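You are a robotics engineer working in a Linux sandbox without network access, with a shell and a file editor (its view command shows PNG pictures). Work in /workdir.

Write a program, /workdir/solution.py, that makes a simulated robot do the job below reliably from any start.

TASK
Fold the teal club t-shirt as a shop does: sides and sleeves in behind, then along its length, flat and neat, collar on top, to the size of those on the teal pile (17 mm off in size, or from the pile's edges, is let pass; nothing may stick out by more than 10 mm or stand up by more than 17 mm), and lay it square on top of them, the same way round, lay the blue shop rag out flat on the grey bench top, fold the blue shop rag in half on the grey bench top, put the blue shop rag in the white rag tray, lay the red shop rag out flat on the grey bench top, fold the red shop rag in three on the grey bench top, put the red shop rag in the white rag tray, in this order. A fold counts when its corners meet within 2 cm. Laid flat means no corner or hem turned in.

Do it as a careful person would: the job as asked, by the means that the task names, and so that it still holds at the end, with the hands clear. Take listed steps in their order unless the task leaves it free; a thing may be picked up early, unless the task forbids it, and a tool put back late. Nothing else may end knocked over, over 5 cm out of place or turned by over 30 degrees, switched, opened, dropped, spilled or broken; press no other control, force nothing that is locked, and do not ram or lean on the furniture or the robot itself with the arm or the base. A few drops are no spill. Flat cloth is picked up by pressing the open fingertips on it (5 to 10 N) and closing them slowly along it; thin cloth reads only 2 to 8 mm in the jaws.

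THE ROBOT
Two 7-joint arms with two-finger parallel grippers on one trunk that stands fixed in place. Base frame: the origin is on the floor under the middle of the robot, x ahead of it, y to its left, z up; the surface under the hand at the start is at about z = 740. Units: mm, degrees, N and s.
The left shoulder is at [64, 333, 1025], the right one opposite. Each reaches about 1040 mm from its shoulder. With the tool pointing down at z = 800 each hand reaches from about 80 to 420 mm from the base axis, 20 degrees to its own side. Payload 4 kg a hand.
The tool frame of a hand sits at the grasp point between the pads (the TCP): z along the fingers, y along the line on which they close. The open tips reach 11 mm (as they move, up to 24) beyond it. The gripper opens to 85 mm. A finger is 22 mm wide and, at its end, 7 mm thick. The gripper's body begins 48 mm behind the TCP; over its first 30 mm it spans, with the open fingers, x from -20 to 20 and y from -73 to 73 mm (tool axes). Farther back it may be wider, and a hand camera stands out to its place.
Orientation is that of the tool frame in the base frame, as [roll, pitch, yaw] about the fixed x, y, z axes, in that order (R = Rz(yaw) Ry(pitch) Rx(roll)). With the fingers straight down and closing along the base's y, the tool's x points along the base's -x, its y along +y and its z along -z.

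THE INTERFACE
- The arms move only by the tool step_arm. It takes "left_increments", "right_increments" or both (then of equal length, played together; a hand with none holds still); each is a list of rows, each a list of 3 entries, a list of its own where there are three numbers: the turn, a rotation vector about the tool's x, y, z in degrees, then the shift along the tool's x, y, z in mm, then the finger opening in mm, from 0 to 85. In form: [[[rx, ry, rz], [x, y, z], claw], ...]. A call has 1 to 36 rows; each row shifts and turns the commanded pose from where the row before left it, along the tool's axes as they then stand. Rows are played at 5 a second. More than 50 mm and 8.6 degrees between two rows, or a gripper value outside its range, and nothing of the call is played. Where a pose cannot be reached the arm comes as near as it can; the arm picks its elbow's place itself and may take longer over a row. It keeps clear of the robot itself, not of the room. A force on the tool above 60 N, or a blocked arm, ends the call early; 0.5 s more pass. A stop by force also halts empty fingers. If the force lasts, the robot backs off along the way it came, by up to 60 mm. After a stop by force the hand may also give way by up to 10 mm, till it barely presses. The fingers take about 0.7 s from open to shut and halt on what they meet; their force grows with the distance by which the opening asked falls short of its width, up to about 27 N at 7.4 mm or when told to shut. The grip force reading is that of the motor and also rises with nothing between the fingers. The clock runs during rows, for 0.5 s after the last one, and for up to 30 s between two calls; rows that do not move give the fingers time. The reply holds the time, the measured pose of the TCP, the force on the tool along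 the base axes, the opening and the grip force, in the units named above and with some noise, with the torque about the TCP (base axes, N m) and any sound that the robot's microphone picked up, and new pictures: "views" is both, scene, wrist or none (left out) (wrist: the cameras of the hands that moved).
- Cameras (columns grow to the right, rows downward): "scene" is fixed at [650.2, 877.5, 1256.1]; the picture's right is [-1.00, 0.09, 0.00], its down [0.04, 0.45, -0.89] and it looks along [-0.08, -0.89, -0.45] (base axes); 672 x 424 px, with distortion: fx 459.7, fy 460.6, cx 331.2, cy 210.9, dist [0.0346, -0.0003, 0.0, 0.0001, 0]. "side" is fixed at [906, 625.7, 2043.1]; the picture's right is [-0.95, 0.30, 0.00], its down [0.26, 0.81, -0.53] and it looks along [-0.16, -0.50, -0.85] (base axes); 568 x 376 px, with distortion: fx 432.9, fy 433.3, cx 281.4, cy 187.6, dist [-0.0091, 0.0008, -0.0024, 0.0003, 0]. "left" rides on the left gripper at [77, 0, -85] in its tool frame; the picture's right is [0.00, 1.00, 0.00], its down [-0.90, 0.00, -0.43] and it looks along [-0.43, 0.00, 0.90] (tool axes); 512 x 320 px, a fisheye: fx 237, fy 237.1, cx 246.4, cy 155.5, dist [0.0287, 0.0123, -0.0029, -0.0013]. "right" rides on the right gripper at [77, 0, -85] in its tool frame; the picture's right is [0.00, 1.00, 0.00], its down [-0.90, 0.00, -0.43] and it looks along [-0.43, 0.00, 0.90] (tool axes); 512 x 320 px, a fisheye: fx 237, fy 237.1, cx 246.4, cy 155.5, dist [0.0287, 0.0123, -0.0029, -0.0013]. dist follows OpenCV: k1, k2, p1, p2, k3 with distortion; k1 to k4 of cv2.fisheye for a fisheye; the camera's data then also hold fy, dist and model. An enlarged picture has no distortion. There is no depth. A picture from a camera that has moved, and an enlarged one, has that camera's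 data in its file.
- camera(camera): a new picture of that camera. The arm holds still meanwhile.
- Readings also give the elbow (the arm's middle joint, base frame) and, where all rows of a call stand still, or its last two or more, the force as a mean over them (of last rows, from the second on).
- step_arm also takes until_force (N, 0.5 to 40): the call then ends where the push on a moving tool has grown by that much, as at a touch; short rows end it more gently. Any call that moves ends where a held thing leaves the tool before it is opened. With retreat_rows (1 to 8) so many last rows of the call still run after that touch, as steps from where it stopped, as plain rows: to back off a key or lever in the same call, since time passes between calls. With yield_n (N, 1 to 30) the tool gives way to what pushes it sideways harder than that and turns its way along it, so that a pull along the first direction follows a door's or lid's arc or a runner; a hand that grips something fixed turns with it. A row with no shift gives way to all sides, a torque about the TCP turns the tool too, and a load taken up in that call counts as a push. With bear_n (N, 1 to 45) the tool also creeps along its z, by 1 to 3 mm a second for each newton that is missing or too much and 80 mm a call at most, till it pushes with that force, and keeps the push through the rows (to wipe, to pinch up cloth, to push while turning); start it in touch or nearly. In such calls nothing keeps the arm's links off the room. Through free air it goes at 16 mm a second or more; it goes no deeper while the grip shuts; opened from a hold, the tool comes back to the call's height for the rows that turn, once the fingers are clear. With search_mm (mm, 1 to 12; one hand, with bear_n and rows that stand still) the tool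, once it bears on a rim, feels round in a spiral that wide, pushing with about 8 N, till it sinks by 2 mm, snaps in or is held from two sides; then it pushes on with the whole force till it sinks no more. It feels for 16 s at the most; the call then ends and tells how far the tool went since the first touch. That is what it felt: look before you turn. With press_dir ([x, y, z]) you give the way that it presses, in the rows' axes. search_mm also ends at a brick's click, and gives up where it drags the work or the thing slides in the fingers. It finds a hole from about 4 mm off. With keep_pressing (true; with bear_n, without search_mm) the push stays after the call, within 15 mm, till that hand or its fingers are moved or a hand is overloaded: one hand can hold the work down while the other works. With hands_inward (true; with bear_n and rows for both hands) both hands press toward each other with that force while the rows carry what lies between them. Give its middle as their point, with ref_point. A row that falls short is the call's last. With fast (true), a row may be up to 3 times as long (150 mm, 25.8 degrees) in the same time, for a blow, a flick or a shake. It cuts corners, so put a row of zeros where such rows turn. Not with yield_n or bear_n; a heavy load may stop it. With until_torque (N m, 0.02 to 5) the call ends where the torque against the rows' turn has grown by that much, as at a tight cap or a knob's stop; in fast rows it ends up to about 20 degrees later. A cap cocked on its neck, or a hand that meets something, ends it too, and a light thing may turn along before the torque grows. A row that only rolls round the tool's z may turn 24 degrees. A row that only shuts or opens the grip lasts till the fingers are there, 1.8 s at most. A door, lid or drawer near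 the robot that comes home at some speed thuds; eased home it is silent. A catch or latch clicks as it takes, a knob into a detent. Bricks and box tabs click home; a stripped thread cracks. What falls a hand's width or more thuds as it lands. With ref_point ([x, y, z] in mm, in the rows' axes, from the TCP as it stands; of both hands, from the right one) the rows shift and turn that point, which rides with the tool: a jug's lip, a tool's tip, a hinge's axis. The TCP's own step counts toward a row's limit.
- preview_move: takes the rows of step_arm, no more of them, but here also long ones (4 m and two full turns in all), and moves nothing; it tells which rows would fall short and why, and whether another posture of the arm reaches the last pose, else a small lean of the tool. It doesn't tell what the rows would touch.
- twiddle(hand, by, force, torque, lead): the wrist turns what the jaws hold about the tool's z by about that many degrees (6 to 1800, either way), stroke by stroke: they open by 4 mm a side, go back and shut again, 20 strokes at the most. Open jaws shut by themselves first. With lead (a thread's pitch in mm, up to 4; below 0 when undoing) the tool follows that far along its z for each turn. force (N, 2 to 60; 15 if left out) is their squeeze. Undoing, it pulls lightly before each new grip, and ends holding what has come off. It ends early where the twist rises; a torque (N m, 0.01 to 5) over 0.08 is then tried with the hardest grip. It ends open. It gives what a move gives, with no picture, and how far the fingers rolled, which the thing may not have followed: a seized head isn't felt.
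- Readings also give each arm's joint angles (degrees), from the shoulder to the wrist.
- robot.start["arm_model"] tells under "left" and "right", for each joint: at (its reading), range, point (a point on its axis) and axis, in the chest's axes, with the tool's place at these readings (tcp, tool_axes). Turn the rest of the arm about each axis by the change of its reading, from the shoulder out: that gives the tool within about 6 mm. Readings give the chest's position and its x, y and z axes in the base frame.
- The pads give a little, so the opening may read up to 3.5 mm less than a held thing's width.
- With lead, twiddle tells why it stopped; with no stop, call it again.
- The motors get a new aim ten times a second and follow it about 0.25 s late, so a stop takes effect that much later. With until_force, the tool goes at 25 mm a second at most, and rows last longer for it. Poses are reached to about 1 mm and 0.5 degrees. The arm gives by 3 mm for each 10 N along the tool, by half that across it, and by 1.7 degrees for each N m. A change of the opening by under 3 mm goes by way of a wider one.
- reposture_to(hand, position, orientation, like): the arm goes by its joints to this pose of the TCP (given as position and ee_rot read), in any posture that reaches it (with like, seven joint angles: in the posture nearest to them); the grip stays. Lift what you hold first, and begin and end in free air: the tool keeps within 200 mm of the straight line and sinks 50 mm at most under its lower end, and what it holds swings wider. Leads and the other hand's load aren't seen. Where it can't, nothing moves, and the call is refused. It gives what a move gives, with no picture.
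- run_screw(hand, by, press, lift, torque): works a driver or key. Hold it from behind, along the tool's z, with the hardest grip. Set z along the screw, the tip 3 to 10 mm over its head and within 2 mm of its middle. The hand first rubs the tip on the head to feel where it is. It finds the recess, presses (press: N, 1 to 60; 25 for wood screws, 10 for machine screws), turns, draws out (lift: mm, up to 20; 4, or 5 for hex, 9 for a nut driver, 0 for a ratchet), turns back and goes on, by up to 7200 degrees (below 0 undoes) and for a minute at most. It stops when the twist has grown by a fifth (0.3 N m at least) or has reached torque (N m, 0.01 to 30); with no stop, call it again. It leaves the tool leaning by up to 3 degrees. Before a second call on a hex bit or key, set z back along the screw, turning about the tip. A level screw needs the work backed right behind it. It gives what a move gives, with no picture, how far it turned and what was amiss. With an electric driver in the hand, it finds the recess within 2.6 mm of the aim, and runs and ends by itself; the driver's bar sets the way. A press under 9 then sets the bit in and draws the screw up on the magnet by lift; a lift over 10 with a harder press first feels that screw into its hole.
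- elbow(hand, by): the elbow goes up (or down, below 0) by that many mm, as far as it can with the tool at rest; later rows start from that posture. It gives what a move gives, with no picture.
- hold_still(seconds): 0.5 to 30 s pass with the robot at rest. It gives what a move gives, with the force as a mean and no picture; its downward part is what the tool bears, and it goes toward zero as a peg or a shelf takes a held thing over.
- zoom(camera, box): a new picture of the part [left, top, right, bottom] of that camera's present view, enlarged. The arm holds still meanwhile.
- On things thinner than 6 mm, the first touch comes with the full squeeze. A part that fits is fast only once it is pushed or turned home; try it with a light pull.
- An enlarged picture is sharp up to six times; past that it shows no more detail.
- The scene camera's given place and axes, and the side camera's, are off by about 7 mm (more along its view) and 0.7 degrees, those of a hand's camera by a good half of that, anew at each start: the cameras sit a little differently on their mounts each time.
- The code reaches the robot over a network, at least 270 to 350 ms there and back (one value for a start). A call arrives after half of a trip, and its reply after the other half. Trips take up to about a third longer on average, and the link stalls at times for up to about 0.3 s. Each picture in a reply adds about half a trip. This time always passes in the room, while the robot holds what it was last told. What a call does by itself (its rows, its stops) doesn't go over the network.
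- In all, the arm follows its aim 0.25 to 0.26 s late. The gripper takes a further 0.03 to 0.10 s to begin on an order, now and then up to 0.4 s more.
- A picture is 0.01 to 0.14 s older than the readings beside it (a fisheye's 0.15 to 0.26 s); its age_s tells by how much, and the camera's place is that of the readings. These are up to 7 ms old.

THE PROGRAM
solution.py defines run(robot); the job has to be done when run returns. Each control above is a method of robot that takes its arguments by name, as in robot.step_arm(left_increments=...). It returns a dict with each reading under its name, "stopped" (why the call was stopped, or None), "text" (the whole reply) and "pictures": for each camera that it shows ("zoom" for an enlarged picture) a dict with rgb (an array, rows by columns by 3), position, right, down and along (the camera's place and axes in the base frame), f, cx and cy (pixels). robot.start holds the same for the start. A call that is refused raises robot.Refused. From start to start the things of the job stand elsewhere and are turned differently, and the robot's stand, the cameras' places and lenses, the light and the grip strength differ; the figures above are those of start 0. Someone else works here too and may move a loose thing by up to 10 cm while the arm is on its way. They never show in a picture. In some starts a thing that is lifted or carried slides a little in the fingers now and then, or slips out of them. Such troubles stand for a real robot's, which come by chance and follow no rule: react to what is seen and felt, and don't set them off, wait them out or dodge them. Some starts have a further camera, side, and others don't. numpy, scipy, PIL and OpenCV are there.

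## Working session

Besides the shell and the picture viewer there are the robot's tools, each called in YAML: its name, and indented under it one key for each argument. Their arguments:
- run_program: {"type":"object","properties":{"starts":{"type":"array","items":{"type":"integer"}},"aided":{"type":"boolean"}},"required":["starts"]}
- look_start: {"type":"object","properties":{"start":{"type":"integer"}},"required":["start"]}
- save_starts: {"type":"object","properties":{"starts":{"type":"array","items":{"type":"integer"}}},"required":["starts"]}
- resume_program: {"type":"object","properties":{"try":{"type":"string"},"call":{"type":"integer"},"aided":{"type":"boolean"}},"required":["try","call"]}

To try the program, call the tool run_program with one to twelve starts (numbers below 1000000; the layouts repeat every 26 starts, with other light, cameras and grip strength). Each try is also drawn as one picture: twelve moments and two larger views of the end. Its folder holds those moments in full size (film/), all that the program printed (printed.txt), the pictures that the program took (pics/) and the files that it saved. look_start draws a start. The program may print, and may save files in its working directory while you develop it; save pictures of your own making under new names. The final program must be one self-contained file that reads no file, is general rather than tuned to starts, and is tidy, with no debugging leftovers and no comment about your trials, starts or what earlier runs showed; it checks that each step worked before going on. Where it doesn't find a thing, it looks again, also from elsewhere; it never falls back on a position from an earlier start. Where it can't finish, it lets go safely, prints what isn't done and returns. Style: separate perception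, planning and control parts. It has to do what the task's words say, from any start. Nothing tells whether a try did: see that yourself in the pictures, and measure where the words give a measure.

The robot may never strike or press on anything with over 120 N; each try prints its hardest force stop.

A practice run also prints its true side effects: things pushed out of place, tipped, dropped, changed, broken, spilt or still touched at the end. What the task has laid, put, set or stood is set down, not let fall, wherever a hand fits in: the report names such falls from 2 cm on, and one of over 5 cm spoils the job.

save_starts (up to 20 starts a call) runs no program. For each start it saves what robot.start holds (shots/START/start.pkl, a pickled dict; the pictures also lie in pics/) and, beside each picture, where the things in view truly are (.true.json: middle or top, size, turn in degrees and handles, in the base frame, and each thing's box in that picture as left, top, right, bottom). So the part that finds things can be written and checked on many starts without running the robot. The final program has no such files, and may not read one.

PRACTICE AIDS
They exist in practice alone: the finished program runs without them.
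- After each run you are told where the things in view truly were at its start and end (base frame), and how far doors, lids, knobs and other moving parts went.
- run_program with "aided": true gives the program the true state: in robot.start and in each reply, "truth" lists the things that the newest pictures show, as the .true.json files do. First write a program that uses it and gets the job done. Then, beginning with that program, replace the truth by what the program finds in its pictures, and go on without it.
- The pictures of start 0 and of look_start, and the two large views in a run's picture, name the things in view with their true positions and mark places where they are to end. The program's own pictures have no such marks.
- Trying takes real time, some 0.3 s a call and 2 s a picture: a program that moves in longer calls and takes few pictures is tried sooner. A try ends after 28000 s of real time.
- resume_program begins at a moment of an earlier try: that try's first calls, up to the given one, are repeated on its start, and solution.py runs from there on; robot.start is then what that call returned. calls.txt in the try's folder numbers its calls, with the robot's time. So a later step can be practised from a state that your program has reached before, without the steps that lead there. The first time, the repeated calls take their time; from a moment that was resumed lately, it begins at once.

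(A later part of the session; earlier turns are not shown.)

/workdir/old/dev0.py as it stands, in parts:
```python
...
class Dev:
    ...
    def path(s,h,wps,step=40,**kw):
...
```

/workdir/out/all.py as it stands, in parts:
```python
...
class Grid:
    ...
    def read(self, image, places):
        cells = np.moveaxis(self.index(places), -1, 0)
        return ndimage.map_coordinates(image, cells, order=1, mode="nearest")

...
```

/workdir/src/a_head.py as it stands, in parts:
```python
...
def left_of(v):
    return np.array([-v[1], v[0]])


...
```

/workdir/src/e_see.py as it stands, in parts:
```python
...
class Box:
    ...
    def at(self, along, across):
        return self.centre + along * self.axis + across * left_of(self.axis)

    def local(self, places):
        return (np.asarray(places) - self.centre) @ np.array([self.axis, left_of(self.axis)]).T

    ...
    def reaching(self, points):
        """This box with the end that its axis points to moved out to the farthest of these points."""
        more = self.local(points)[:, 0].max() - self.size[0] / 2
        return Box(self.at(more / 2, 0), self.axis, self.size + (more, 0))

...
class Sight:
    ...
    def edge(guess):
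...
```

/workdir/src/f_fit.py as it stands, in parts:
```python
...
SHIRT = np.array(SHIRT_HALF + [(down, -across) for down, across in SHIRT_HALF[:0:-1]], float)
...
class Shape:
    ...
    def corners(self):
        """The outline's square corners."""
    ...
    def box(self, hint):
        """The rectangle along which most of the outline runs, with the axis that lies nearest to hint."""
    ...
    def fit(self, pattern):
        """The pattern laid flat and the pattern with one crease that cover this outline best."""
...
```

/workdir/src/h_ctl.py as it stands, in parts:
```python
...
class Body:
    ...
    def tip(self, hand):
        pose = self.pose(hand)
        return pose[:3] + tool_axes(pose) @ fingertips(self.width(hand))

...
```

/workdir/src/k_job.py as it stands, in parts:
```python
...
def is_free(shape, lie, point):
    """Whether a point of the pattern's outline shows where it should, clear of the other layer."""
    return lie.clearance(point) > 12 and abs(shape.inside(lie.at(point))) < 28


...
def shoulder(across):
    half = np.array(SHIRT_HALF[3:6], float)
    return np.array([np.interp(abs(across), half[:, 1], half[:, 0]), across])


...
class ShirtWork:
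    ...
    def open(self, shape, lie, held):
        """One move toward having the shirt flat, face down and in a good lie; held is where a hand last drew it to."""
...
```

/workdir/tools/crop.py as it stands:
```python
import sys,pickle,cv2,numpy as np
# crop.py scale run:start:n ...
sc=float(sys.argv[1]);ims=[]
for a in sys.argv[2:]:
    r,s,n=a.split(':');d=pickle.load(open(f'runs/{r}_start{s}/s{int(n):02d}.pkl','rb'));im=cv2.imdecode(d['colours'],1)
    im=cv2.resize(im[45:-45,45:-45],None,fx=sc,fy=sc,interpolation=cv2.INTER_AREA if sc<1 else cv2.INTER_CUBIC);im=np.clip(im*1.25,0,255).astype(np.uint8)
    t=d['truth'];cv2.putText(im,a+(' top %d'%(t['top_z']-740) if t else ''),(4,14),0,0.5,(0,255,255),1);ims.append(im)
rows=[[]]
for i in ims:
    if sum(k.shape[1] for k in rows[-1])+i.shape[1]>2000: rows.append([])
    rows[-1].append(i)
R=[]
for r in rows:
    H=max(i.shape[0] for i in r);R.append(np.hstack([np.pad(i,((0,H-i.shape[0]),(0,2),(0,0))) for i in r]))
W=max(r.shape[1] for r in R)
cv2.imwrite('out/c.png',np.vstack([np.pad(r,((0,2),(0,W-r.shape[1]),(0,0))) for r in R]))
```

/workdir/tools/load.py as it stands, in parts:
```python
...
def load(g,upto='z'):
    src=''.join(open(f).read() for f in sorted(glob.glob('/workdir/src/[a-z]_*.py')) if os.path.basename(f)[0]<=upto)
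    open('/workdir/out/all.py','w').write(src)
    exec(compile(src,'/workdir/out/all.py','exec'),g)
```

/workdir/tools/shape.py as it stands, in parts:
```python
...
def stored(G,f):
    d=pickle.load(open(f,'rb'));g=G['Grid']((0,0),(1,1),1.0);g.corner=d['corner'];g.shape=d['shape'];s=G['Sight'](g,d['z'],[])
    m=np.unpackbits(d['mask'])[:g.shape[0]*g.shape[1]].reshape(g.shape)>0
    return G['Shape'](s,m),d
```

View /workdir/out/c.png

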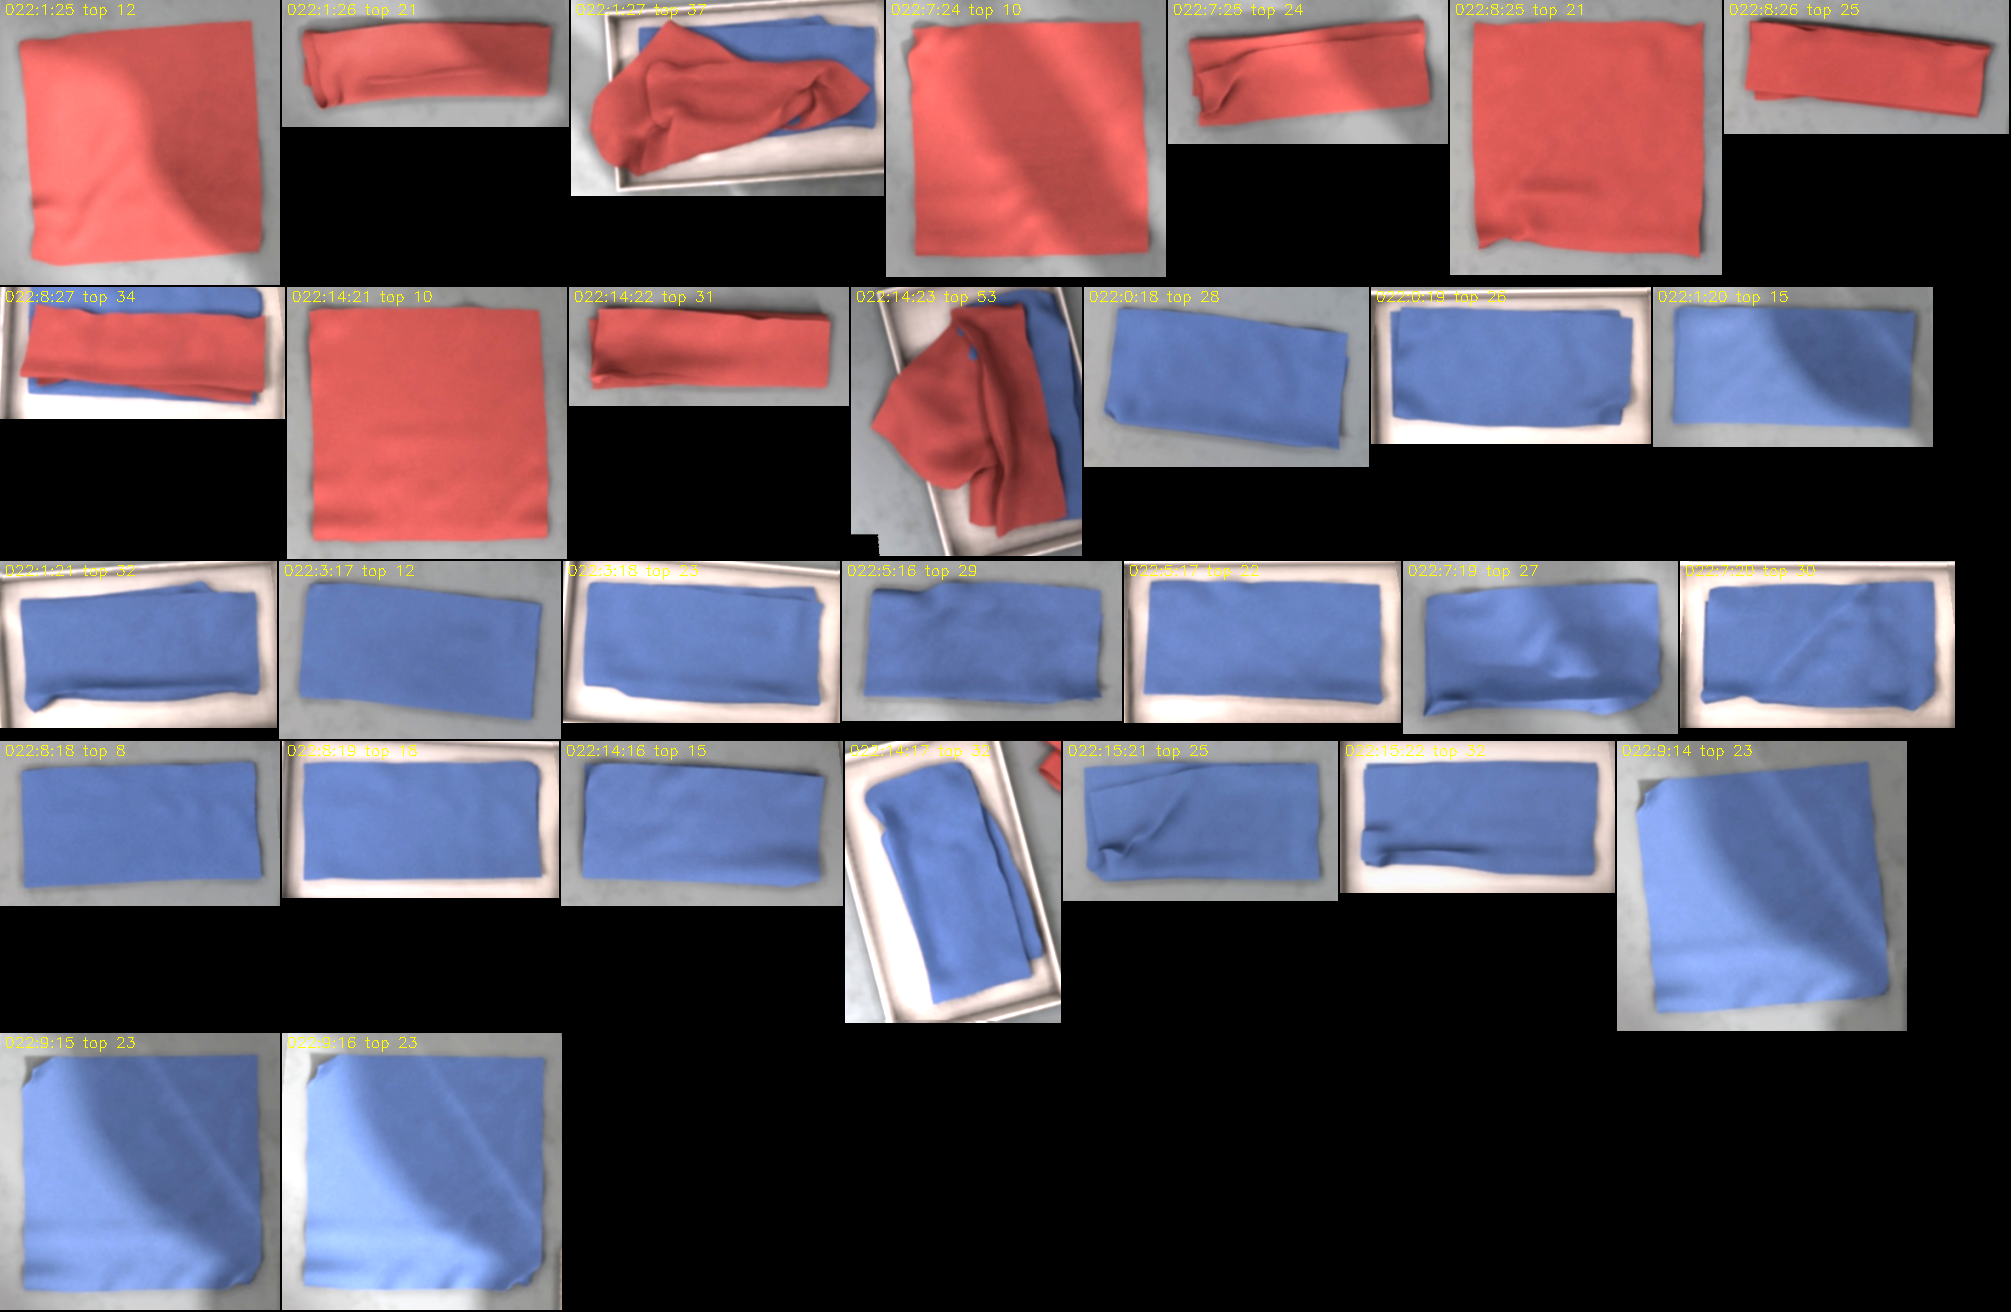

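```bash
cd /workdir; sed -n 30,201p src/f_fit.py; sed -n 1,60p src/e_see.py; cat tools/t_corn.py tools/m.sh; ls tools
```

```text
    def spread(self, points):
        return self.origin + rotated(points, self.angle)

    def beyond(self, places):
        return (places - self.origin) @ self.normal - self.offset

    def mirror(self, places):
        return places - 2 * self.beyond(places)[..., None] * self.normal

    def over(self, point):
        return self.beyond(self.spread(point)) > 0

    def at(self, point):
        place = self.spread(point)
        return self.mirror(place) if self.over(point) else place

    def way(self, point, vector):
        """The direction on the bench that a direction of the pattern takes at a point."""
        return unit(self.at(np.add(point, unit(vector))) - self.at(point))

    def clearance(self, point):
        """How far a point keeps from the other layer."""
        if not self.creased:
            return 1e3
        twin = self.mirror(self.spread(point))
        return -cv2.pointPolygonTest(self.spread(self.pattern).astype(np.float32), tuple(twin), True)

    def shadow(self, grid):
        outline = self.spread(self.pattern)
        if not self.creased:
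            return grid.fill(outline)
        kept = Box(self.origin + self.normal * (self.offset - 400), self.normal, (800, 1600))
        return (grid.fill(outline) | grid.fill(self.mirror(outline))) & grid.fill(kept.outline())


class Corner:
    """A square corner of an outline: its tip, the ways that its two sides take, and how far these run straight."""

    def __init__(self, tip, ways, runs, flaw):
        self.tip, self.ways, self.runs, self.flaw = tip, ways, runs, flaw
        self.outward = -unit(ways[0] + ways[1])


class Shape:
    """A cloth's outline as seen from above."""

    def __init__(self, sight, mask):
        self.sight, self.grid, self.mask = sight, sight.grid, mask
        self.points = self.grid.points(mask)
        self.centre = self.points.mean(0)
        self.area = sight.area(mask)
        self.printed = sight.area(mask & sight.tint("pink")) > 150
        depth = ndimage.distance_transform_edt(mask) - ndimage.distance_transform_edt(~mask)
        self.depth = (depth - 0.5 * np.sign(depth)) * self.grid.cell
        cells = max(cv2.findContours(mask.astype(np.uint8), cv2.RETR_EXTERNAL, cv2.CHAIN_APPROX_NONE)[0], key=len)
        rim = self.grid.place(cells[:, 0, ::-1])
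        way = np.concatenate([[0], np.cumsum(np.linalg.norm(np.diff(rim, axis=0), axis=1))])
        self.rim = np.stack([np.interp(np.arange(0, way[-1], 2.0), way, rim[:, i]) for i in range(2)], -1)

    def inside(self, places):
        """How far places lie within the outline."""
        return self.grid.read(self.depth, np.reshape(places, (-1, 2))).reshape(np.shape(places)[:-1])

    def outward(self, place, radius=30.0):
        near = self.points[np.linalg.norm(self.points - place, axis=1) < radius]
        return unit(place - near.mean(0)) if len(near) else unit(place - self.centre)

    def tip(self, place, outward, radius):
        """The point near a place that stands out farthest in a direction."""
        gaps = np.linalg.norm(self.rim - place, axis=1)
        near = self.rim[gaps <= max(radius, gaps.min())]
        return near[(near @ outward).argmax()]

    def edge(self, place, outward, reach):
        """Where the outline crosses a line through a place."""
        line = place + np.arange(reach, -reach, -1.0)[:, None] * outward
        within = np.flatnonzero(self.inside(line) > 0)
        return line[within[0]] if len(within) else self.tip(place, outward, 0)

    def bluntness(self, tip):
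        """How much cloth lies round a tip, against what lies round a square corner."""
        return np.count_nonzero(np.linalg.norm(self.points - tip, axis=1) < 26) * self.grid.cell ** 2 / (math.pi * 26 ** 2 / 4)

    def side(self, index, sense):
        """The line that the outline follows from one of its points on, how far it strays from it, and how far it runs."""
        ahead = self.rim[(index + sense * np.arange(5, 150)) % len(self.rim)]
        middle = ahead[:22].mean(0)
        way = np.linalg.svd(ahead[:22] - middle)[2][0]
        way *= np.sign(way @ (ahead[21] - ahead[0]))
        count = 12
        while count < len(ahead) - 1 and np.abs((ahead[:count] - ahead[0]) @ left_of(unit(ahead[count] - ahead[0]))).max() < 6:
            count += 1
        return middle, way, np.abs((ahead[:22] - middle) @ left_of(way)).max(), length(ahead[count - 5] - self.rim[index])

    def corners(self):
        """The outline's square corners."""
        before, after = np.roll(self.rim, 20, 0), np.roll(self.rim, -20, 0)
        middles = (before + after) / 2
        height = np.linalg.norm(self.rim - middles, axis=1) * (self.inside(middles) > 0)
        found = []
        for i in np.flatnonzero((height == ndimage.maximum_filter1d(height, 31, mode="wrap")) & (height > 16)):
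            points, ways, strays, runs = zip(self.side(i, 1), self.side(i, -1))
            askew = abs(abs(wrap(heading(ways[0]) - heading(ways[1]))) - 90)
            if askew < 22:
                meeting = points[0] + ways[0] * np.linalg.solve(np.array(ways).T, points[1] - points[0])[0]
                missing = max(-self.inside(meeting) - 3, 0)
                if missing < 9 and max(strays) < 5:
                    tip = self.tip(meeting, -unit(ways[0] + ways[1]), 15)
                    found.append(Corner(tip, ways, runs, askew + 2 * missing + 3 * max(strays)))
        return found

    def box(self, hint):
        """The rectangle along which most of the outline runs, with the axis that lies nearest to hint."""
        box = Box.around(self.rim, hint)
        for _ in range(2):
            shares, sides, slopes = np.linspace(-0.35, 0.35, 15), [], []
            for quarter in range(4):
                out = direction(heading(box.axis) + 90 * quarter)
                half, along = box.size[quarter % 2] / 2, shares * box.size[1 - quarter % 2]
                reach = [(self.edge(box.centre + half * out + s * left_of(out), out, 45) - box.centre) @ out for s in along]
                sides.append(np.median(reach))
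                slopes.append(np.polyfit(along, reach, 1)[0])
            turn = -math.degrees(np.average(slopes, weights=box.size[[1, 0, 1, 0]] ** 2))
            box = Box(box.at((sides[0] - sides[2]) / 2, (sides[1] - sides[3]) / 2), rotated(box.axis, turn),
                      (sides[0] + sides[2], sides[1] + sides[3]))
        return box

    def straight_sides(self):
        """Bearings and places of the longest straight sides of the convex hull."""
        hull = cv2.approxPolyDP(cv2.convexHull(self.rim.astype(np.float32)), 9, True)[:, 0].astype(float)
        sides = sorted(zip(hull, np.roll(hull, 1, 0)), key=lambda side: -length(side[0] - side[1]))[:4]
        normals = [left_of(unit(a - b)) for a, b in sides]
        return [(heading(n * np.sign(n @ (a - self.centre))), (a + b) / 2) for n, (a, b) in zip(normals, sides)]

    def refit(self, pattern, *guesses, count=1):
        """The lie that covers this outline best, found from the best few of these guesses."""
        grid = Grid.around(self.rim, 60, 3.0)
        mask = self.inside(grid.places()) > 0

        def misfit(values):
            shadow = Lie(pattern, *values).shadow(grid)
            return -np.count_nonzero(shadow & mask) / np.count_nonzero(shadow | mask)

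        tries = []
        for guess in sorted(guesses, key=misfit)[:count]:
            steps = np.diag([10.0, 10.0, 4.0, 4.0, 10.0][:len(guess)])
            tries.append(minimize(misfit, guess, method="Nelder-Mead", options={
                "initial_simplex": np.vstack([guess, guess + steps]), "xatol": 0.4, "fatol": 1e-3}))
        best = min(tries, key=lambda result: result.fun)
        lie = Lie(pattern, *best.x)
        lie.score = -best.fun
        return lie

    def fit(self, pattern):
        """The pattern laid flat and the pattern with one crease that cover this outline best."""
        angles = range(0, 90 if pattern is RAG else 360, 8)
        stamp = Grid.around([(0, 0)], np.linalg.norm(pattern, axis=1).max() + 8, 8.0)
        stamps = [stamp.fill(rotated(pattern, angle)).astype(np.float32) for angle in angles]
        middle = np.argwhere(stamps[0]).mean(0)
        flat = [np.array([*(self.centre - rotated(stamp.place(middle), angle)), angle]) for angle in angles]
        creased = []
        wide = Grid.around(self.centre, 600, 8.0)
        for bearing, place in self.straight_sides():
            normal = direction(bearing)
            places = wide.places()
            places -= 2 * np.maximum((places - place) @ normal, 0)[..., None] * normal
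            unfolded = (self.inside(places) > 0).astype(np.float32)
            for angle, shape in zip(angles, stamps):
                cover = cv2.filter2D(unfolded, -1, shape, borderType=cv2.BORDER_CONSTANT)
                origin = wide.place(np.unravel_index(cover.argmax(), cover.shape))
                creased.append(np.array([*origin, angle, bearing, (place - origin) @ normal]))
        return self.refit(pattern, *flat, count=3), self.refit(pattern, *creased, count=8)


# ======================================================================================
# Perception: things on the bench
# ======================================================================================

class Box:
    """A rectangle on the bench: its middle, the way its length points, its length and width."""

    def __init__(self, centre, axis, size):
        self.centre, self.axis, self.size = np.array(centre, float), unit(axis), np.array(size, float)

    @classmethod
    def around(cls, points, hint):
        """The least rectangle round the points, with the axis that lies nearest to hint."""
        centre, size, angle = cv2.minAreaRect(np.asarray(points, np.float32))
        quarters = round(wrap(heading(hint) - angle) / 90)
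        return cls(centre, direction(angle + 90 * quarters), size[::-1] if quarters % 2 else size)

    def at(self, along, across):
        return self.centre + along * self.axis + across * left_of(self.axis)

    def local(self, places):
        return (np.asarray(places) - self.centre) @ np.array([self.axis, left_of(self.axis)]).T

    def outline(self, margin=0.0):
        half = self.size / 2 + margin
        return np.array([self.at(*(half * signs)) for signs in ((1, 1), (1, -1), (-1, -1), (-1, 1))])

    def reaching(self, points):
        """This box with the end that its axis points to moved out to the farthest of these points."""
        more = self.local(points)[:, 0].max() - self.size[0] / 2
        return Box(self.at(more / 2, 0), self.axis, self.size + (more, 0))

    def distance(self, places):
        return np.linalg.norm(np.maximum(np.abs(self.local(places)) - self.size / 2, 0), axis=-1)


class Sight:
    """Pictures merged into one top view of colours, measured against the bench's colour."""

    def __init__(self, grid, z, views):
        self.grid, self.z = grid, z
        self.colours = np.zeros(grid.shape + (3,), np.float32)
        self.merit = np.zeros(grid.shape)
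        self.slant = np.zeros(grid.shape + (2,))
        for view in views:
            self.add(view)

    def add(self, view):
        image, seen = view.top(self.grid, self.z)
        colours = log_colours(image, 1.0 / self.grid.cell + 0.2) - (0, *view.bench_colour)
        bare = seen & (np.abs(colours[..., 1:]) < 0.05).all(-1)
        colours[..., 0] -= np.median(colours[..., 0][bare]) if bare.any() else 4.7
        height = view.place[2] - self.z
        slant = (view.place[:2] - self.grid.places()) / height
        merit = seen * view.focal[0] / height / (1 + (slant ** 2).sum(-1))
        better = merit > self.merit
        self.colours[better], self.merit[better], self.slant[better] = colours[better], merit[better], slant[better]

import sys,glob;sys.path.insert(0,'tools');from load import load;load(globals());from shape import stored
exec(open('src/z_dev.py').read().split('NAMES=')[0])
def hook(*a): pass
R=[]
for s in sys.argv[3:]:
    ims=[]
    for f in sorted(glob.glob(f'runs/{sys.argv[1]}_start{s}/s*.pkl')):
        sh,d=stored(globals(),f)
        if d['cloth']=='teal' or sh.area<1000: continue
        im=np.clip(cv2.imdecode(d['colours'],1)*1.25,0,255).astype(np.uint8).copy();ix=lambda p:tuple(int(v) for v in sh.grid.index(p)[::-1])
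        for c in sh.corners():
            for w,r in zip(c.ways,c.runs): cv2.line(im,ix(c.tip),ix(c.tip+w*r),(0,255,255),2)
            cv2.putText(im,'%d'%c.flaw,ix(c.tip-c.outward*40),0,0.8,(255,255,255),2)
        if d['truth']:
            for t in d['truth']['own_corners']: cv2.circle(im,ix(t[:2]),6,(0,255,0),-1)
        sc=float(sys.argv[2]);im=cv2.resize(im[55:-55,55:-55],None,fx=sc,fy=sc,interpolation=cv2.INTER_AREA);cv2.putText(im,s+':'+f.split('/s')[-1][:-4],(2,12),0,0.45,(0,255,255),1);ims.append(im)
    H=max(i.shape[0] for i in ims);R.append(np.hstack([np.pad(i,((0,H-i.shape[0]),(0,2),(0,0))) for i in ims]))
W=max(r.shape[1] for r in R)
cv2.imwrite('out/c.png',np.vstack([np.pad(r,((0,2),(0,W-r.shape[1]),(0,0))) for r in R]))
#!/bin/bash
cd /workdir
one(){ timeout 400 python3 tools/mock.py $1 $FLIP 2>&1 | tail -1 | tr '\n' ' '; echo "plans $(grep -c PLAN out/mock_$1/log.txt) repo $(grep -c reposture out/mock_$1/log.txt)"; grep -E "TROUBLE|Error|^Trouble|^NoWay${MORE}" out/mock_$1/log.txt | head -${N:-6} | cut -c1-200; }
export -f one; printf '%s\n' "$@" | xargs -P2 -I{} bash -c 'one {} > out/m_{}.txt'; for s in "$@"; do cat out/m_$s.txt; done
b.sh
crop.py
dd.py
grid.py
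load.py
m.sh
mock.py
mont.py
overview.py
rows.py
shape.py
sheet.py
sum.sh
t_cal.py
t_col.py
t_corn.py
t_cs.py
t_cv.py
t_fit.py
t_flat.py
t_lay.py
t_map.py
t_pink.py
t_red.py
t_things.py
```

```bash
cd /workdir; cat tools/shape.py tools/load.py; cat > tools/t_sh.py <<'E'
import sys,glob;sys.path.insert(0,'tools');from load import load;load(globals());from shape import stored
exec(open('src/z_dev.py').read().split('NAMES=')[0])
def hook(*a): pass
for s in sys.argv[2:]:
    for f in sorted(glob.glob(f'runs/{sys.argv[1]}_start{s}/s*.pkl')):
        sh,d=stored(globals(),f)
        if d['cloth']!='teal': continue
        n=f.split('/s')[-1][:-4];T=np.array(d['truth']['own_corners'])[:,:2]
        if n=='03': print(s,n,'corners',[(c.tip.round(),np.round(c.runs),round(c.flaw)) for c in sh.corners()],T[2:])
        if 64000<sh.area<135000:
            fl,cr=sh.fit(SHIRT);lie=cr if cr.score>fl.score+0.035 else fl
            if lie.score<0.82: continue
            P=np.array([lie.at(p) for p in SHIRT[[9,10,14,5]]]);e=min((np.linalg.norm(P[o]-T,axis=1) for o in([0,1,2,3],[1,0,3,2])),key=sum)
            print(s,n,int(sh.area/1000),'%.2f %.2f'%(fl.score,cr.score),e.round(),[is_free(sh,lie,p) for p in(shoulder(165),shoulder(-165),SHIRT[9],SHIRT[10])])
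E
(python3 tools/t_sh.py 022 0 1 2 3 5 7 > out/a.txt &  python3 tools/t_sh.py 022 8 9 11 14 15 19 > out/b.txt; wait); cat out/a.txt out/b.txt | sed 's/np.True_/T/g;s/np.False_/F/g;s/False/F/g;s/array//g'
```

```text
import pickle,cv2,numpy as np
def stored(G,f):
    d=pickle.load(open(f,'rb'));g=G['Grid']((0,0),(1,1),1.0);g.corner=d['corner'];g.shape=d['shape'];s=G['Sight'](g,d['z'],[])
    m=np.unpackbits(d['mask'])[:g.shape[0]*g.shape[1]].reshape(g.shape)>0
    return G['Shape'](s,m),d
import glob,pickle,sys,os
import numpy as np
np.set_printoptions(precision=1,suppress=True,linewidth=170)
def load(g,upto='z'):
    src=''.join(open(f).read() for f in sorted(glob.glob('/workdir/src/[a-z]_*.py')) if os.path.basename(f)[0]<=upto)
    open('/workdir/out/all.py','w').write(src)
    exec(compile(src,'/workdir/out/all.py','exec'),g)
0 03 corners [(([388., 123.]), ([125.,  43.]), 27), (([291., -38.]), ([76., 42.]), 11)] [[314. -33.]
 [479.  86.]]
0 11 102 0.67 0.93 [16. 49. 58. 14.] [T, T, F, F]
1 03 corners [(([522., 192.]), ([ 36., 106.]), 34), (([415., 222.]), ([82., 39.]), 35)] [[327.  72.]
 [502. 178.]]
1 05 79 0.57 0.86 [191. 207. 282.  72.] [F, T, F, F]
1 07 112 0.78 0.96 [30. 22. 12. 15.] [F, F, T, T]
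1 10 101 0.70 0.94 [95. 11. 22. 63.] [T, F, T, F]
1 11 101 0.70 0.90 [456. 329. 325.  85.] [T, F, T, F]
2 03 corners [(([417., 212.]), ([80., 41.]), 30), (([317.,  53.]), ([76., 42.]), 14)] [[338.  57.]
 [505. 174.]]
2 08 81 0.62 0.90 [54. 26. 20. 17.] [T, F, T, F]
2 12 108 0.69 0.94 [33.  8. 14. 36.] [T, T, T, F]
3 03 corners [(([536., 116.]), ([ 37., 108.]), 35), (([428., 147.]), ([79., 44.]), 26)] [[337.   1.]
 [514. 102.]]
3 06 93 0.65 0.93 [ 8. 70. 75.  9.] [T, F, F, F]
3 08 102 0.68 0.93 [20. 67. 39. 15.] [T, T, F, F]
3 10 104 0.77 0.92 [21. 27. 24. 66.] [T, F, T, F]
3 11 78 0.66 0.88 [ 53.  58. 211. 120.] [T, F, T, T]
3 12 79 0.66 0.88 [ 45.  56. 213. 115.] [T, F, T, T]
5 03 corners [(([396., 141.]), ([83., 41.]), 34)] [[310.  -9.]
 [483. 100.]]
5 04 81 0.58 0.86 [83. 40.  4. 38.] [T, T, T, F]
5 08 106 0.74 0.95 [12.  6. 11. 53.] [T, F, T, F]
5 09 74 0.54 0.89 [ 66.  89. 139. 181.] [T, F, T, F]
7 03 corners [(([543., 161.]), ([ 37., 108.]), 36), (([435., 190.]), ([80., 41.]), 31), (([325.,  39.]), ([75., 41.]), 16)] [[346.  40.]
 [521. 146.]]
7 06 104 0.67 0.93 [31. 82. 25. 16.] [T, T, F, F]
7 07 126 0.85 0.85 [ 8. 25. 22. 26.] [T, T, T, T]
7 08 129 0.87 0.88 [ 3. 20. 13. 43.] [T, T, T, T]
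7 09 127 0.86 0.87 [ 3. 16. 17. 42.] [T, T, T, T]
7 10 127 0.85 0.86 [ 5. 13. 16. 45.] [F, T, T, T]
8 03 corners [(([424., 236.]), ([80., 42.]), 27), (([307.,  89.]), ([78., 42.]), 12)] [[330.  91.]
 [509. 189.]]
8 06 73 0.54 0.86 [65. 29. 69. 49.] [T, T, T, F]
8 08 75 0.54 0.88 [69. 14. 73. 62.] [T, F, T, F]
8 10 76 0.54 0.89 [37. 16. 79. 22.] [F, T, F, T]
8 12 78 0.55 0.89 [95. 14. 26. 49.] [F, T, F, T]
9 03 corners [(([524., 190.]), ([ 35., 109.]), 37), (([417., 212.]), ([79., 39.]), 34), (([315.,  52.]), ([75., 43.]), 13)] [[336.  54.]
 [503. 172.]]
9 05 120 0.83 0.97 [ 8.  4.  9. 21.] [F, F, T, T]
9 06 134 0.92 0.97 [21.  9. 18. 34.] [T, T, F, F]
9 08 103 0.71 0.97 [49.  3.  9. 33.] [T, F, T, F]
9 09 75 0.53 0.87 [ 78.  50. 184. 104.] [T, F, T, T]
11 03 corners [(([318.,  49.]), ([78., 43.]), 12)] [[339.  51.]
 [508. 167.]]
11 06 98 0.65 0.93 [13. 39. 27. 14.] [T, T, F, T]
11 07 125 0.85 0.95 [ 7. 14. 22. 35.] [F, F, T, T]
11 10 104 0.72 0.90 [458. 347. 292. 129.] [F, T, F, T]
11 11 78 0.55 0.87 [103.  48. 147. 131.] [T, F, T, T]
14 03 corners [(([449., 207.]), ([81., 39.]), 34)] [[361.  58.]
 [536. 162.]]
14 05 99 0.64 0.94 [33. 16. 15.  9.] [T, T, T, F]
14 07 104 0.79 0.97 [72.  9. 10. 34.] [F, T, F, T]
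14 08 69 0.60 0.86 [394. 455. 243. 304.] [F, F, T, F]
15 03 corners [(([285.,  37.]), ([79., 42.]), 15)] [[306.  44.]
 [457. 181.]]
15 07 84 0.63 0.92 [29. 28. 14. 18.] [T, T, F, T]
15 08 128 0.88 0.92 [47. 22. 37. 51.] [T, T, F, F]
15 09 127 0.88 0.92 [62. 24. 40. 44.] [T, T, F, F]
15 10 133 0.92 0.94 [21. 13. 20. 40.] [T, T, T, T]
15 12 99 0.69 0.95 [81. 14. 12. 59.] [F, T, F, T]
15 13 74 0.53 0.86 [403. 440. 231. 295.] [F, T, F, T]
19 03 corners [(([500., 196.]), ([ 37., 107.]), 34), (([391., 216.]), ([125.,  42.]), 26), (([292.,  58.]), ([77., 42.]), 13)] [[314.  63.]
 [481. 180.]]
19 09 84 0.61 0.92 [31. 57. 18. 18.] [T, F, T, F]
19 11 71 0.53 0.84 [12. 33. 68. 27.] [F, F, T, T]
19 12 76 0.57 0.89 [23. 13. 71. 29.] [F, T, F, T]
```

```bash
cd /workdir; cat > tools/t_w.py <<'E'
import sys,glob;sys.path.insert(0,'tools');from load import load;load(globals());from shape import stored
np.set_printoptions(precision=0,suppress=True,linewidth=170)
for a in sys.argv[1:]:
    r,s,n=a.split(':');sh,d=stored(globals(),f'runs/{r}_start{s}/s{int(n):02d}.pkl');t=d['truth']
    b=sh.box(np.array(t['neck'][:2])-sh.centre);o=left_of(b.axis);xs=np.linspace(b.size[0]/2-35,-b.size[0]/2+10,9)
    L=np.array([[(sh.edge(b.at(x,g*b.size[1]/2),g*o,50)-b.centre)@o*g for x in xs] for g in(1,-1)])
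    print(a,'len %.0f'%b.reaching(sh.rim).size[0],'w',L.sum(0),'top',t['top_z']-740,'neck off %.0f'%b.local(t['neck'][:2])[1])
E
python3 tools/t_w.py 011:0:9 011:1:8 011:2:9 011:5:9 011:8:9 022:3:11 022:5:9 022:9:9 022:11:11 022:14:8 022:15:13 011:0:10 011:1:9 011:2:10 011:5:10 011:8:10 022:5:10 022:9:10 022:11:12; grep CREASE runs/022_start3/log.txt runs/011*/log.txt; grep -E 'PLAN|PINCHED|LAID' runs/022_start{5,9}/log.txt | grep -A2 -E 'fold the (f|s|h)|put the t' | cut -c1-200; python3 tools/crop.py 0.7 011:0:9 011:0:10 011:1:8 011:1:9 011:1:10 011:2:9 011:2:10 011:5:9 011:5:10 011:8:9 011:8:10
```

```text
011:0:9 len 436 w [178. 180. 179. 178. 179. 174. 169. 158. 147.] top 34.0 neck off -0
011:1:8 len 435 w [182. 190. 189. 189. 184. 180. 176. 161. 156.] top 41.0 neck off 5
011:2:9 len 433 w [189. 189. 183. 187. 189. 185. 188. 187. 179.] top 34.0 neck off -6
011:5:9 len 437 w [180. 173. 174. 175. 179. 181. 180. 180. 176.] top 49.0 neck off 3
011:8:9 len 436 w [178. 166. 161. 172. 177. 182. 182. 180. 177.] top 43.0 neck off 18
022:3:11 len 425 w [187. 191. 188. 189. 192. 192. 189. 185. 174.] top 30.0 neck off 2
022:5:9 len 431 w [183. 188. 185. 187. 184. 181. 179. 172. 164.] top 39.0 neck off 12
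022:9:9 len 439 w [184. 187. 182. 180. 178. 178. 174. 165. 151.] top 36.0 neck off -16
022:11:11 len 432 w [186. 193. 190. 192. 190. 186. 183. 174. 166.] top 37.0 neck off -9
022:14:8 len 433 w [153. 160. 165. 171. 177. 177. 168. 152. 158.] top 42.0 neck off 14
022:15:13 len 427 w [184. 187. 190. 188. 182. 184. 175. 162. 148.] top 39.0 neck off -4
011:0:10 len 221 w [181. 179. 181. 182. 183. 184. 187. 190. 188.] top 60.0 neck off -6
011:1:9 len 227 w [182. 189. 191. 192. 192. 195. 197. 196. 182.] top 46.0 neck off 5
011:2:10 len 218 w [189. 189. 192. 193. 195. 194. 193. 193. 192.] top 35.0 neck off -4
011:5:10 len 221 w [179. 179. 177. 176. 176. 177. 178. 179. 178.] top 40.0 neck off -0
011:8:10 len 217 w [180. 181. 178. 179. 181. 180. 181. 180. 179.] top 39.0 neck off 13
022:5:10 len 213 w [195. 197. 197. 196. 196. 195. 193. 194. 193.] top 38.0 neck off 12
022:9:10 len 218 w [173. 187. 195. 195. 195. 193. 190. 187. 187.] top 37.0 neck off -8
022:11:12 len 216 w [189. 190. 191. 193. 193. 194. 195. 195. 194.] top 47.0 neck off -10
runs/022_start3/log.txt:CREASE [61.5 61.5 58.5 56.5 57.5 59.5 60.5 61.5 61.5 59.5 60.5 59.5]
runs/011_start0/log.txt:CREASE [72. 73. 72. 72. 75. 76. 76. 76. 77. 75. 73. 71.]
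runs/011_start1/log.txt:CREASE [72.  71.  68.  67.  66.  64.  60.4 57.4 55.7 53.8 49.2 41.8]
runs/011_start16/log.txt:CREASE [72.  69.  69.  67.  68.  67.  67.  66.  64.  61.5 57.4 53.7]
runs/011_start2/log.txt:CREASE [72.  68.  63.2 62.7 63.  65.  66.  66.  68.  70.  68.  67. ]
runs/011_start5/log.txt:CREASE [67.  62.7 61.8 61.9 62.7 63.  64.  65.  65.  65.  64.  62.3]
runs/011_start8/log.txt:CREASE [70. 71. 72. 71. 72. 74. 75. 77. 78. 78. 74. 76.]
runs/022_start5/log.txt:PLAN fold the first side #69 l [563. 261.] [151.  -0.   0.] -> [437.  37.] [151.  15.  26.] r [767.  53.] [151.  26. -15.] -> [720. -29.] [151.  15.  26.]
runs/022_start5/log.txt:PINCHED 1.9 3.3
runs/022_start5/log.txt:LAID 1.9 3.3
runs/022_start5/log.txt:PLAN fold the second side #80 l [ 339. -144.] [150.   0.   0.] -> [456.  60.] [150. -15. -26.] r [ 613. -227.] [150.   0.   0.] -> [ 667. -134.] [150.  -3. -22.]
runs/022_start5/log.txt:PINCHED 2.3 2.8
runs/022_start5/log.txt:LAID 2.3 2.8
runs/022_start5/log.txt:PLAN fold the hem up #91 r [ 668. -164.] [237.  -0.   0.] -> [355.  42.] [237.  25. -16.] l [743. -41.] [262.  -7. -45.] -> [438. 159.] [262.  17. -30.]
runs/022_start5/log.txt:PINCHED 7.6 2.8
runs/022_start5/log.txt:LAID 3.7 2.4
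runs/022_start5/log.txt:PLAN put the t-shirt on the pile #101 l [557.  59.] [232.  -0.   0.] -> [345. 464.] [265.   0.   0.] r [486. -43.] [232.  19.  24.] -> [341. 340.] [265.   1.  32.]
runs/022_start5/log.txt:PINCHED 8.3 7.1
runs/022_start5/log.txt:LAID 6.7 7.1
--
runs/022_start9/log.txt:PLAN fold the first side #69 l [565. 307.] [151.  -0.   0.] -> [439.  79.] [151.  15.  26.] r [771. 102.] [176.  30.  -2.] -> [722.  13.] [176.  15.  26.]
runs/022_start9/log.txt:PINCHED 3.1 2.8
runs/022_start9/log.txt:LAID 3.1 2.8
runs/022_start9/log.txt:PLAN fold the second side #81 l [ 331. -101.] [149.   0.   0.] -> [444.  88.] [149. -15. -26.] r [ 608. -181.] [149.   0.   0.] -> [ 646. -116.] [149.  -4. -22.]
runs/022_start9/log.txt:PINCHED 1.9 2.5
runs/022_start9/log.txt:LAID 1.7 2.5
runs/022_start9/log.txt:PLAN fold the hem up #88 r [ 672. -122.] [238.  -0.   0.] -> [338.  91.] [238.  25. -16.] l [737.   8.] [263.  -2. -15.] -> [428. 204.] [263.  18. -30.]
runs/022_start9/log.txt:PINCHED 6.3 4.3
runs/022_start9/log.txt:LAID 3.7 2.8
runs/022_start9/log.txt:PLAN put the t-shirt on the pile #101 l [562. 100.] [235.  -0.   0.] -> [309. 541.] [275.   0.   0.] r [497.  -6.] [235.  17.  25.] -> [326. 418.] [275.  -4.  32.]
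runs/022_start9/log.txt:PINCHED 8.2 7.7
runs/022_start9/log.txt:LAID 8.0 7.3
```

View /workdir/out/c.png

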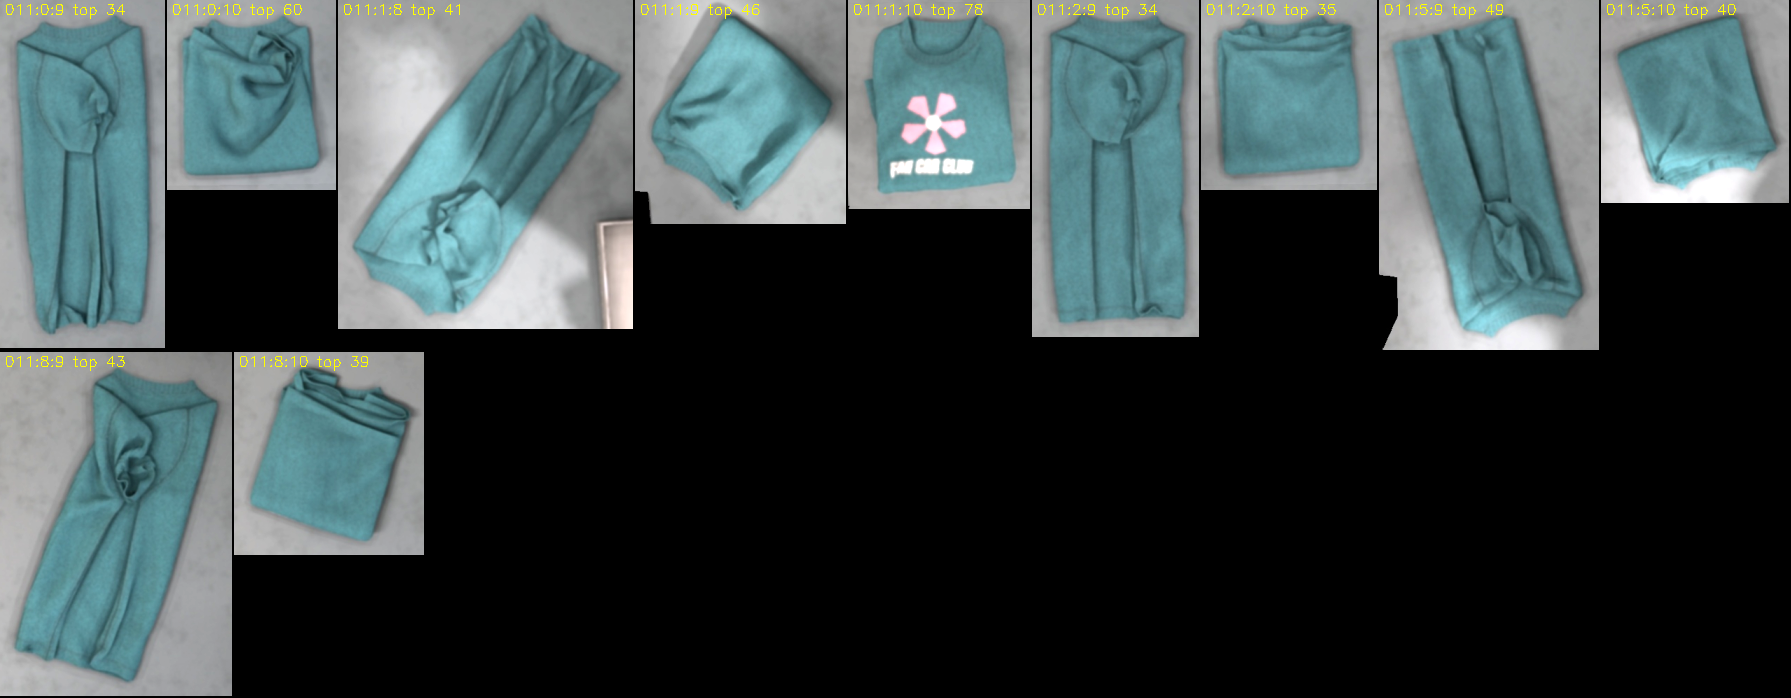

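```bash
cd /workdir; ls runs/022_start11/film runs/022_start11/pics | head -40; cat runs/022_start11/printed.txt | tail -5; for s in 5 9 11; do grep -A16 'PLAN put the t-shirt' runs/022_start$s/log.txt | cut -c1-220 | grep -vE 'camera|zoom'; done
```

```text
runs/022_start11/film:
00_0s.png
01_22s.png
02_46s.png
03_104s.png
04_138s.png
05_188s.png
06_232s.png
07_297s.png
08_379s.png
09_496s.png
10_583s.png
11_707s.png

runs/022_start11/pics:
000_left.json
000_left.png
000_right.json
000_right.png
000_scene.json
000_scene.png
000_side.json
000_side.png
003_left.json
003_left.png
004_right.json
004_right.png
006_left.json
006_left.png
007_right.json
007_right.png
011_left.json
011_left.png
012_right.json
012_right.png
015_left.json
015_left.png
016_zoom.json
016_zoom.png
025_left.json
PLAN put the t-shirt on the pile #101 l [557.  59.] [232.  -0.   0.] -> [345. 464.] [265.   0.   0.] r [486. -43.] [232.  19.  24.] -> [341. 340.] [265.   1.  32.]
  #102 step_arm 14  t 311.1 l [550  65 771] F[1.  0.3 2.9] w44.5 q[32 50  7] r [471 -42 773] F[-0.2 -0.3  1.3] w43.8 q[  6  46 -30]
  #103 step_arm 11 {'bear_n': 7} t 319.9 l [550  64 772] F[ 0.1 -0.1  6.4] w8.3 q[32 50  8] r [471 -42 772] F[ 0.1 -0.1  7.8] w7.1 q[  6  46 -30]
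PINCHED 8.3 7.1
  #104 step_arm 36  t 328.2 l [509 450 970] F[ 0.7 -0.6 -0.1] w6.7 q[ 1 26 24] r [505 314 970] F[0.2 1.4 0. ] w6.3 q[52 54 13]
  #105 step_arm 17  t 332.4 l [348 466 812] F[ 1.6 -1.  14.3] w6.7 q[-11  26  19] r [345 330 816] F[ 2.8 -0.6  9.2] w7.1 q[64 52  6]
LAID 6.7 7.1
  #106 step_arm 7  t 336.7 l [311 468 861] F[-0.3 -0.6  0.5] w30.4 q[-8 16 25] r [308 331 864] F[-0.3  0.2  0.4] w29.5 q[69 46  9]
  #107 step_arm 19  t 341.6 l [ 338  397 1044] F[ 0.1  0.2 -0.6] w84.8 q[  4 -10  17] r [ 388 -400 1081] F[-0.3  0.   0.5] w85.2 q[25  3 41]
LOOK 11 teal t 341.6 area 42840 views 2 [[505.0, 463.0, 784.0], [469.0, 324.0, 788.0], [439.0, 398.0, 787.0], [447.0, 371.0, 793.0]] [520.0, 373.0, 783.0] open 0.29 top 829.0
BOX [416.7 389.8] -6.4 [221.5 205.8] [ 6.3 -5.6] -1.3525923204270782
VAR blue var=V1 zb=0 cw=36 cd=24 cunroll=True dip=3 0.8
  #110 step_arm 11  t 347.0 l [ 699  308 1044] F[-0.1  0.6  0.1] w84.8 q[ 7 40 12] r [ 392 -400 1080] F[ 0.2 -0.2 -0.1] w85.2 q[34  4 49]
PLAN put the t-shirt on the pile #101 l [562. 100.] [235.  -0.   0.] -> [309. 541.] [275.   0.   0.] r [497.  -6.] [235.  17.  25.] -> [326. 418.] [275.  -4.  32.]
  #102 reposture_to 0  t 317.0 l [552 107 890] F[0.3 0.  0.4] w85.3 q[26 39  2]
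  #103 reposture_to 0  t 321.4 r [482  -8 890] F[-0.5 -0.5 -0.5] w85.4 q[ 11  29 -26]
  #104 step_arm 4  t 323.0 l [552 106 771] F[ 0.6 -1.   2. ] w44.8 q[25 49  1] r [480  -6 775] F[-0.2 -0.5  1.4] w44.2 q[ 17  44 -18]
  #105 step_arm 11 {'bear_n': 7} t 331.3 l [554 106 772] F[ 0.8 -1.   6.6] w8.2 q[25 49  1] r [481  -4 773] F[-0.3  1.1  8.7] w7.7 q[ 17  44 -19]
PINCHED 8.2 7.7
  #106 step_arm 36  t 339.4 l [ 510  557 1009] F[ 1.3 -0.7 -0.2] w7.6 q[-14  29  21] r [ 525  415 1005] F[ 0.   1.1 -0.4] w6.4 q[ 44  62 -26]
  #107 step_arm 21  t 344.4 l [314 542 814] F[ 4.2 -1.9 13. ] w8.0 q[-27  26  17] r [333 405 816] F[2.5 0.5 8.2] w7.3 q[ 55  62 -20]
LAID 8.0 7.3
  #108 step_arm 7  t 349.2 l [277 538 863] F[ 0.4 -0.3  0.1] w29.6 q[-26  17  22] r [297 403 863] F[-0.3  0.   0. ] w29.4 q[ 57  57 -19]
  #109 step_arm 20  t 354.9 l [ 368  486 1044] F[0.3 0.1 0. ] w85.3 q[-21   0  11] r [ 388 -382 1081] F[ 0.3 -0.2 -0.1] w85.1 q[-12   3  -4]
LOOK 11 teal t 354.9 area 40884 views 2 [[454.0, 542.0, 805.0], [466.0, 437.0, 808.0], [401.0, 506.0, 787.0], [400.0, 438.0, 802.0]] [474.0, 514.0, 796.0] open 0.28 top 817.0
BOX [389.3 487.5] 5.0 [217.9 196. ] [-1.6  2.4] 0.3547575872259756
VAR blue var=V4 zb=0 cw=36 cd=24 cunroll=True dip=3 0.8
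  #112 step_arm 11  t 359.8 l [ 726  609 1121] F[-0.3 -0.1 -0.1] w85.3 q[-22  43  10] r [ 392 -376 1079] F[ 0.3 -0.3 -0.5] w85.1 q[-12   4  -4]
PLAN put the t-shirt on the pile #122 l [533.  97.] [230.  -0.   0.] -> [377. 578.] [241.  -0. -37.] r [451.  -6.] [230.  19.  23.] -> [314. 462.] [241.  23.  17.]
  #123 reposture_to 0  t 443.6 l [528 102 890] F[ 0.2  0.2 -0.2] w85.1 q[  8  41 -31]
  #124 reposture_to 0  t 448.3 r [438  -8 890] F[ 0.1  0.2 -1.6] w84.6 q[ 22  24 -18]
  #125 step_arm 4  t 449.9 l [526  97 773] F[0.  0.1 1.4] w44.4 q[ 11  50 -27] r [440 -10 773] F[ 0.4 -0.2  2.2] w44.7 q[ 28  41 -10]
  #126 step_arm 11 {'bear_n': 7} t 454.2 l [526  96 773] F[-1.1 -2.   7.3] w6.5 q[ 10  50 -27] r [441 -11 773] F[1.8 0.2 7.7] w5.0 q[ 28  41 -10]
PINCHED 6.5 5.0
  #127 step_arm 36  t 462.6 l [527 505 990] F[-1.  -1.4 -0.6] w6.0 q[-60  53 -54] r [455 371 984] F[ 1.3  1.6 -0.2] w4.9 q[70 57  7]
  #128 step_arm 18  t 467.0 l [376 591 816] F[ 3.2 -3.8 10. ] w6.0 q[-80  62 -48] r [304 454 816] F[ 3.1  0.  10.7] w4.9 q[82 72  8]
LAID 6.0 4.9
  #129 step_arm 7  t 471.1 l [343 614 868] F[-0.7  0.1  0.3] w30.0 q[-84  57 -50] r [272 473 861] F[-0.1  0.1  0.7] w30.3 q[83 75  7]
  #130 step_arm 22  t 476.8 l [ 384  477 1042] F[ 0.5 -0.5  0.3] w85.2 q[-100   20  -90] r [ 386 -384 1081] F[-0.3  0.2 -0.7] w84.8 q[14  2 25]
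LOOK 13 teal t 476.8 area 41126 views 2 [[515.0, 483.0, 790.0], [418.0, 358.0, 768.0], [408.0, 449.0, 789.0], [421.0, 438.0, 792.0]] [503.0, 433.0, 783.0] open 0.3 top 817.0
BOX [419.2 470.2] -32.8 [206.6 207.1] [17.1 -6.5] -3.3090722361297935
VAR blue var=V1 zb=0 cw=44 cd=34 cunroll=True dip=0 0.8
  #133 step_arm 10  t 482.1 l [ 698  383 1047] F[-0.6 -0.4 -0.3] w85.2 q[-24  49 -56] r [ 391 -376 1080] F[-0.7  0.8  0.6] w84.8 q[15  3 25]
```

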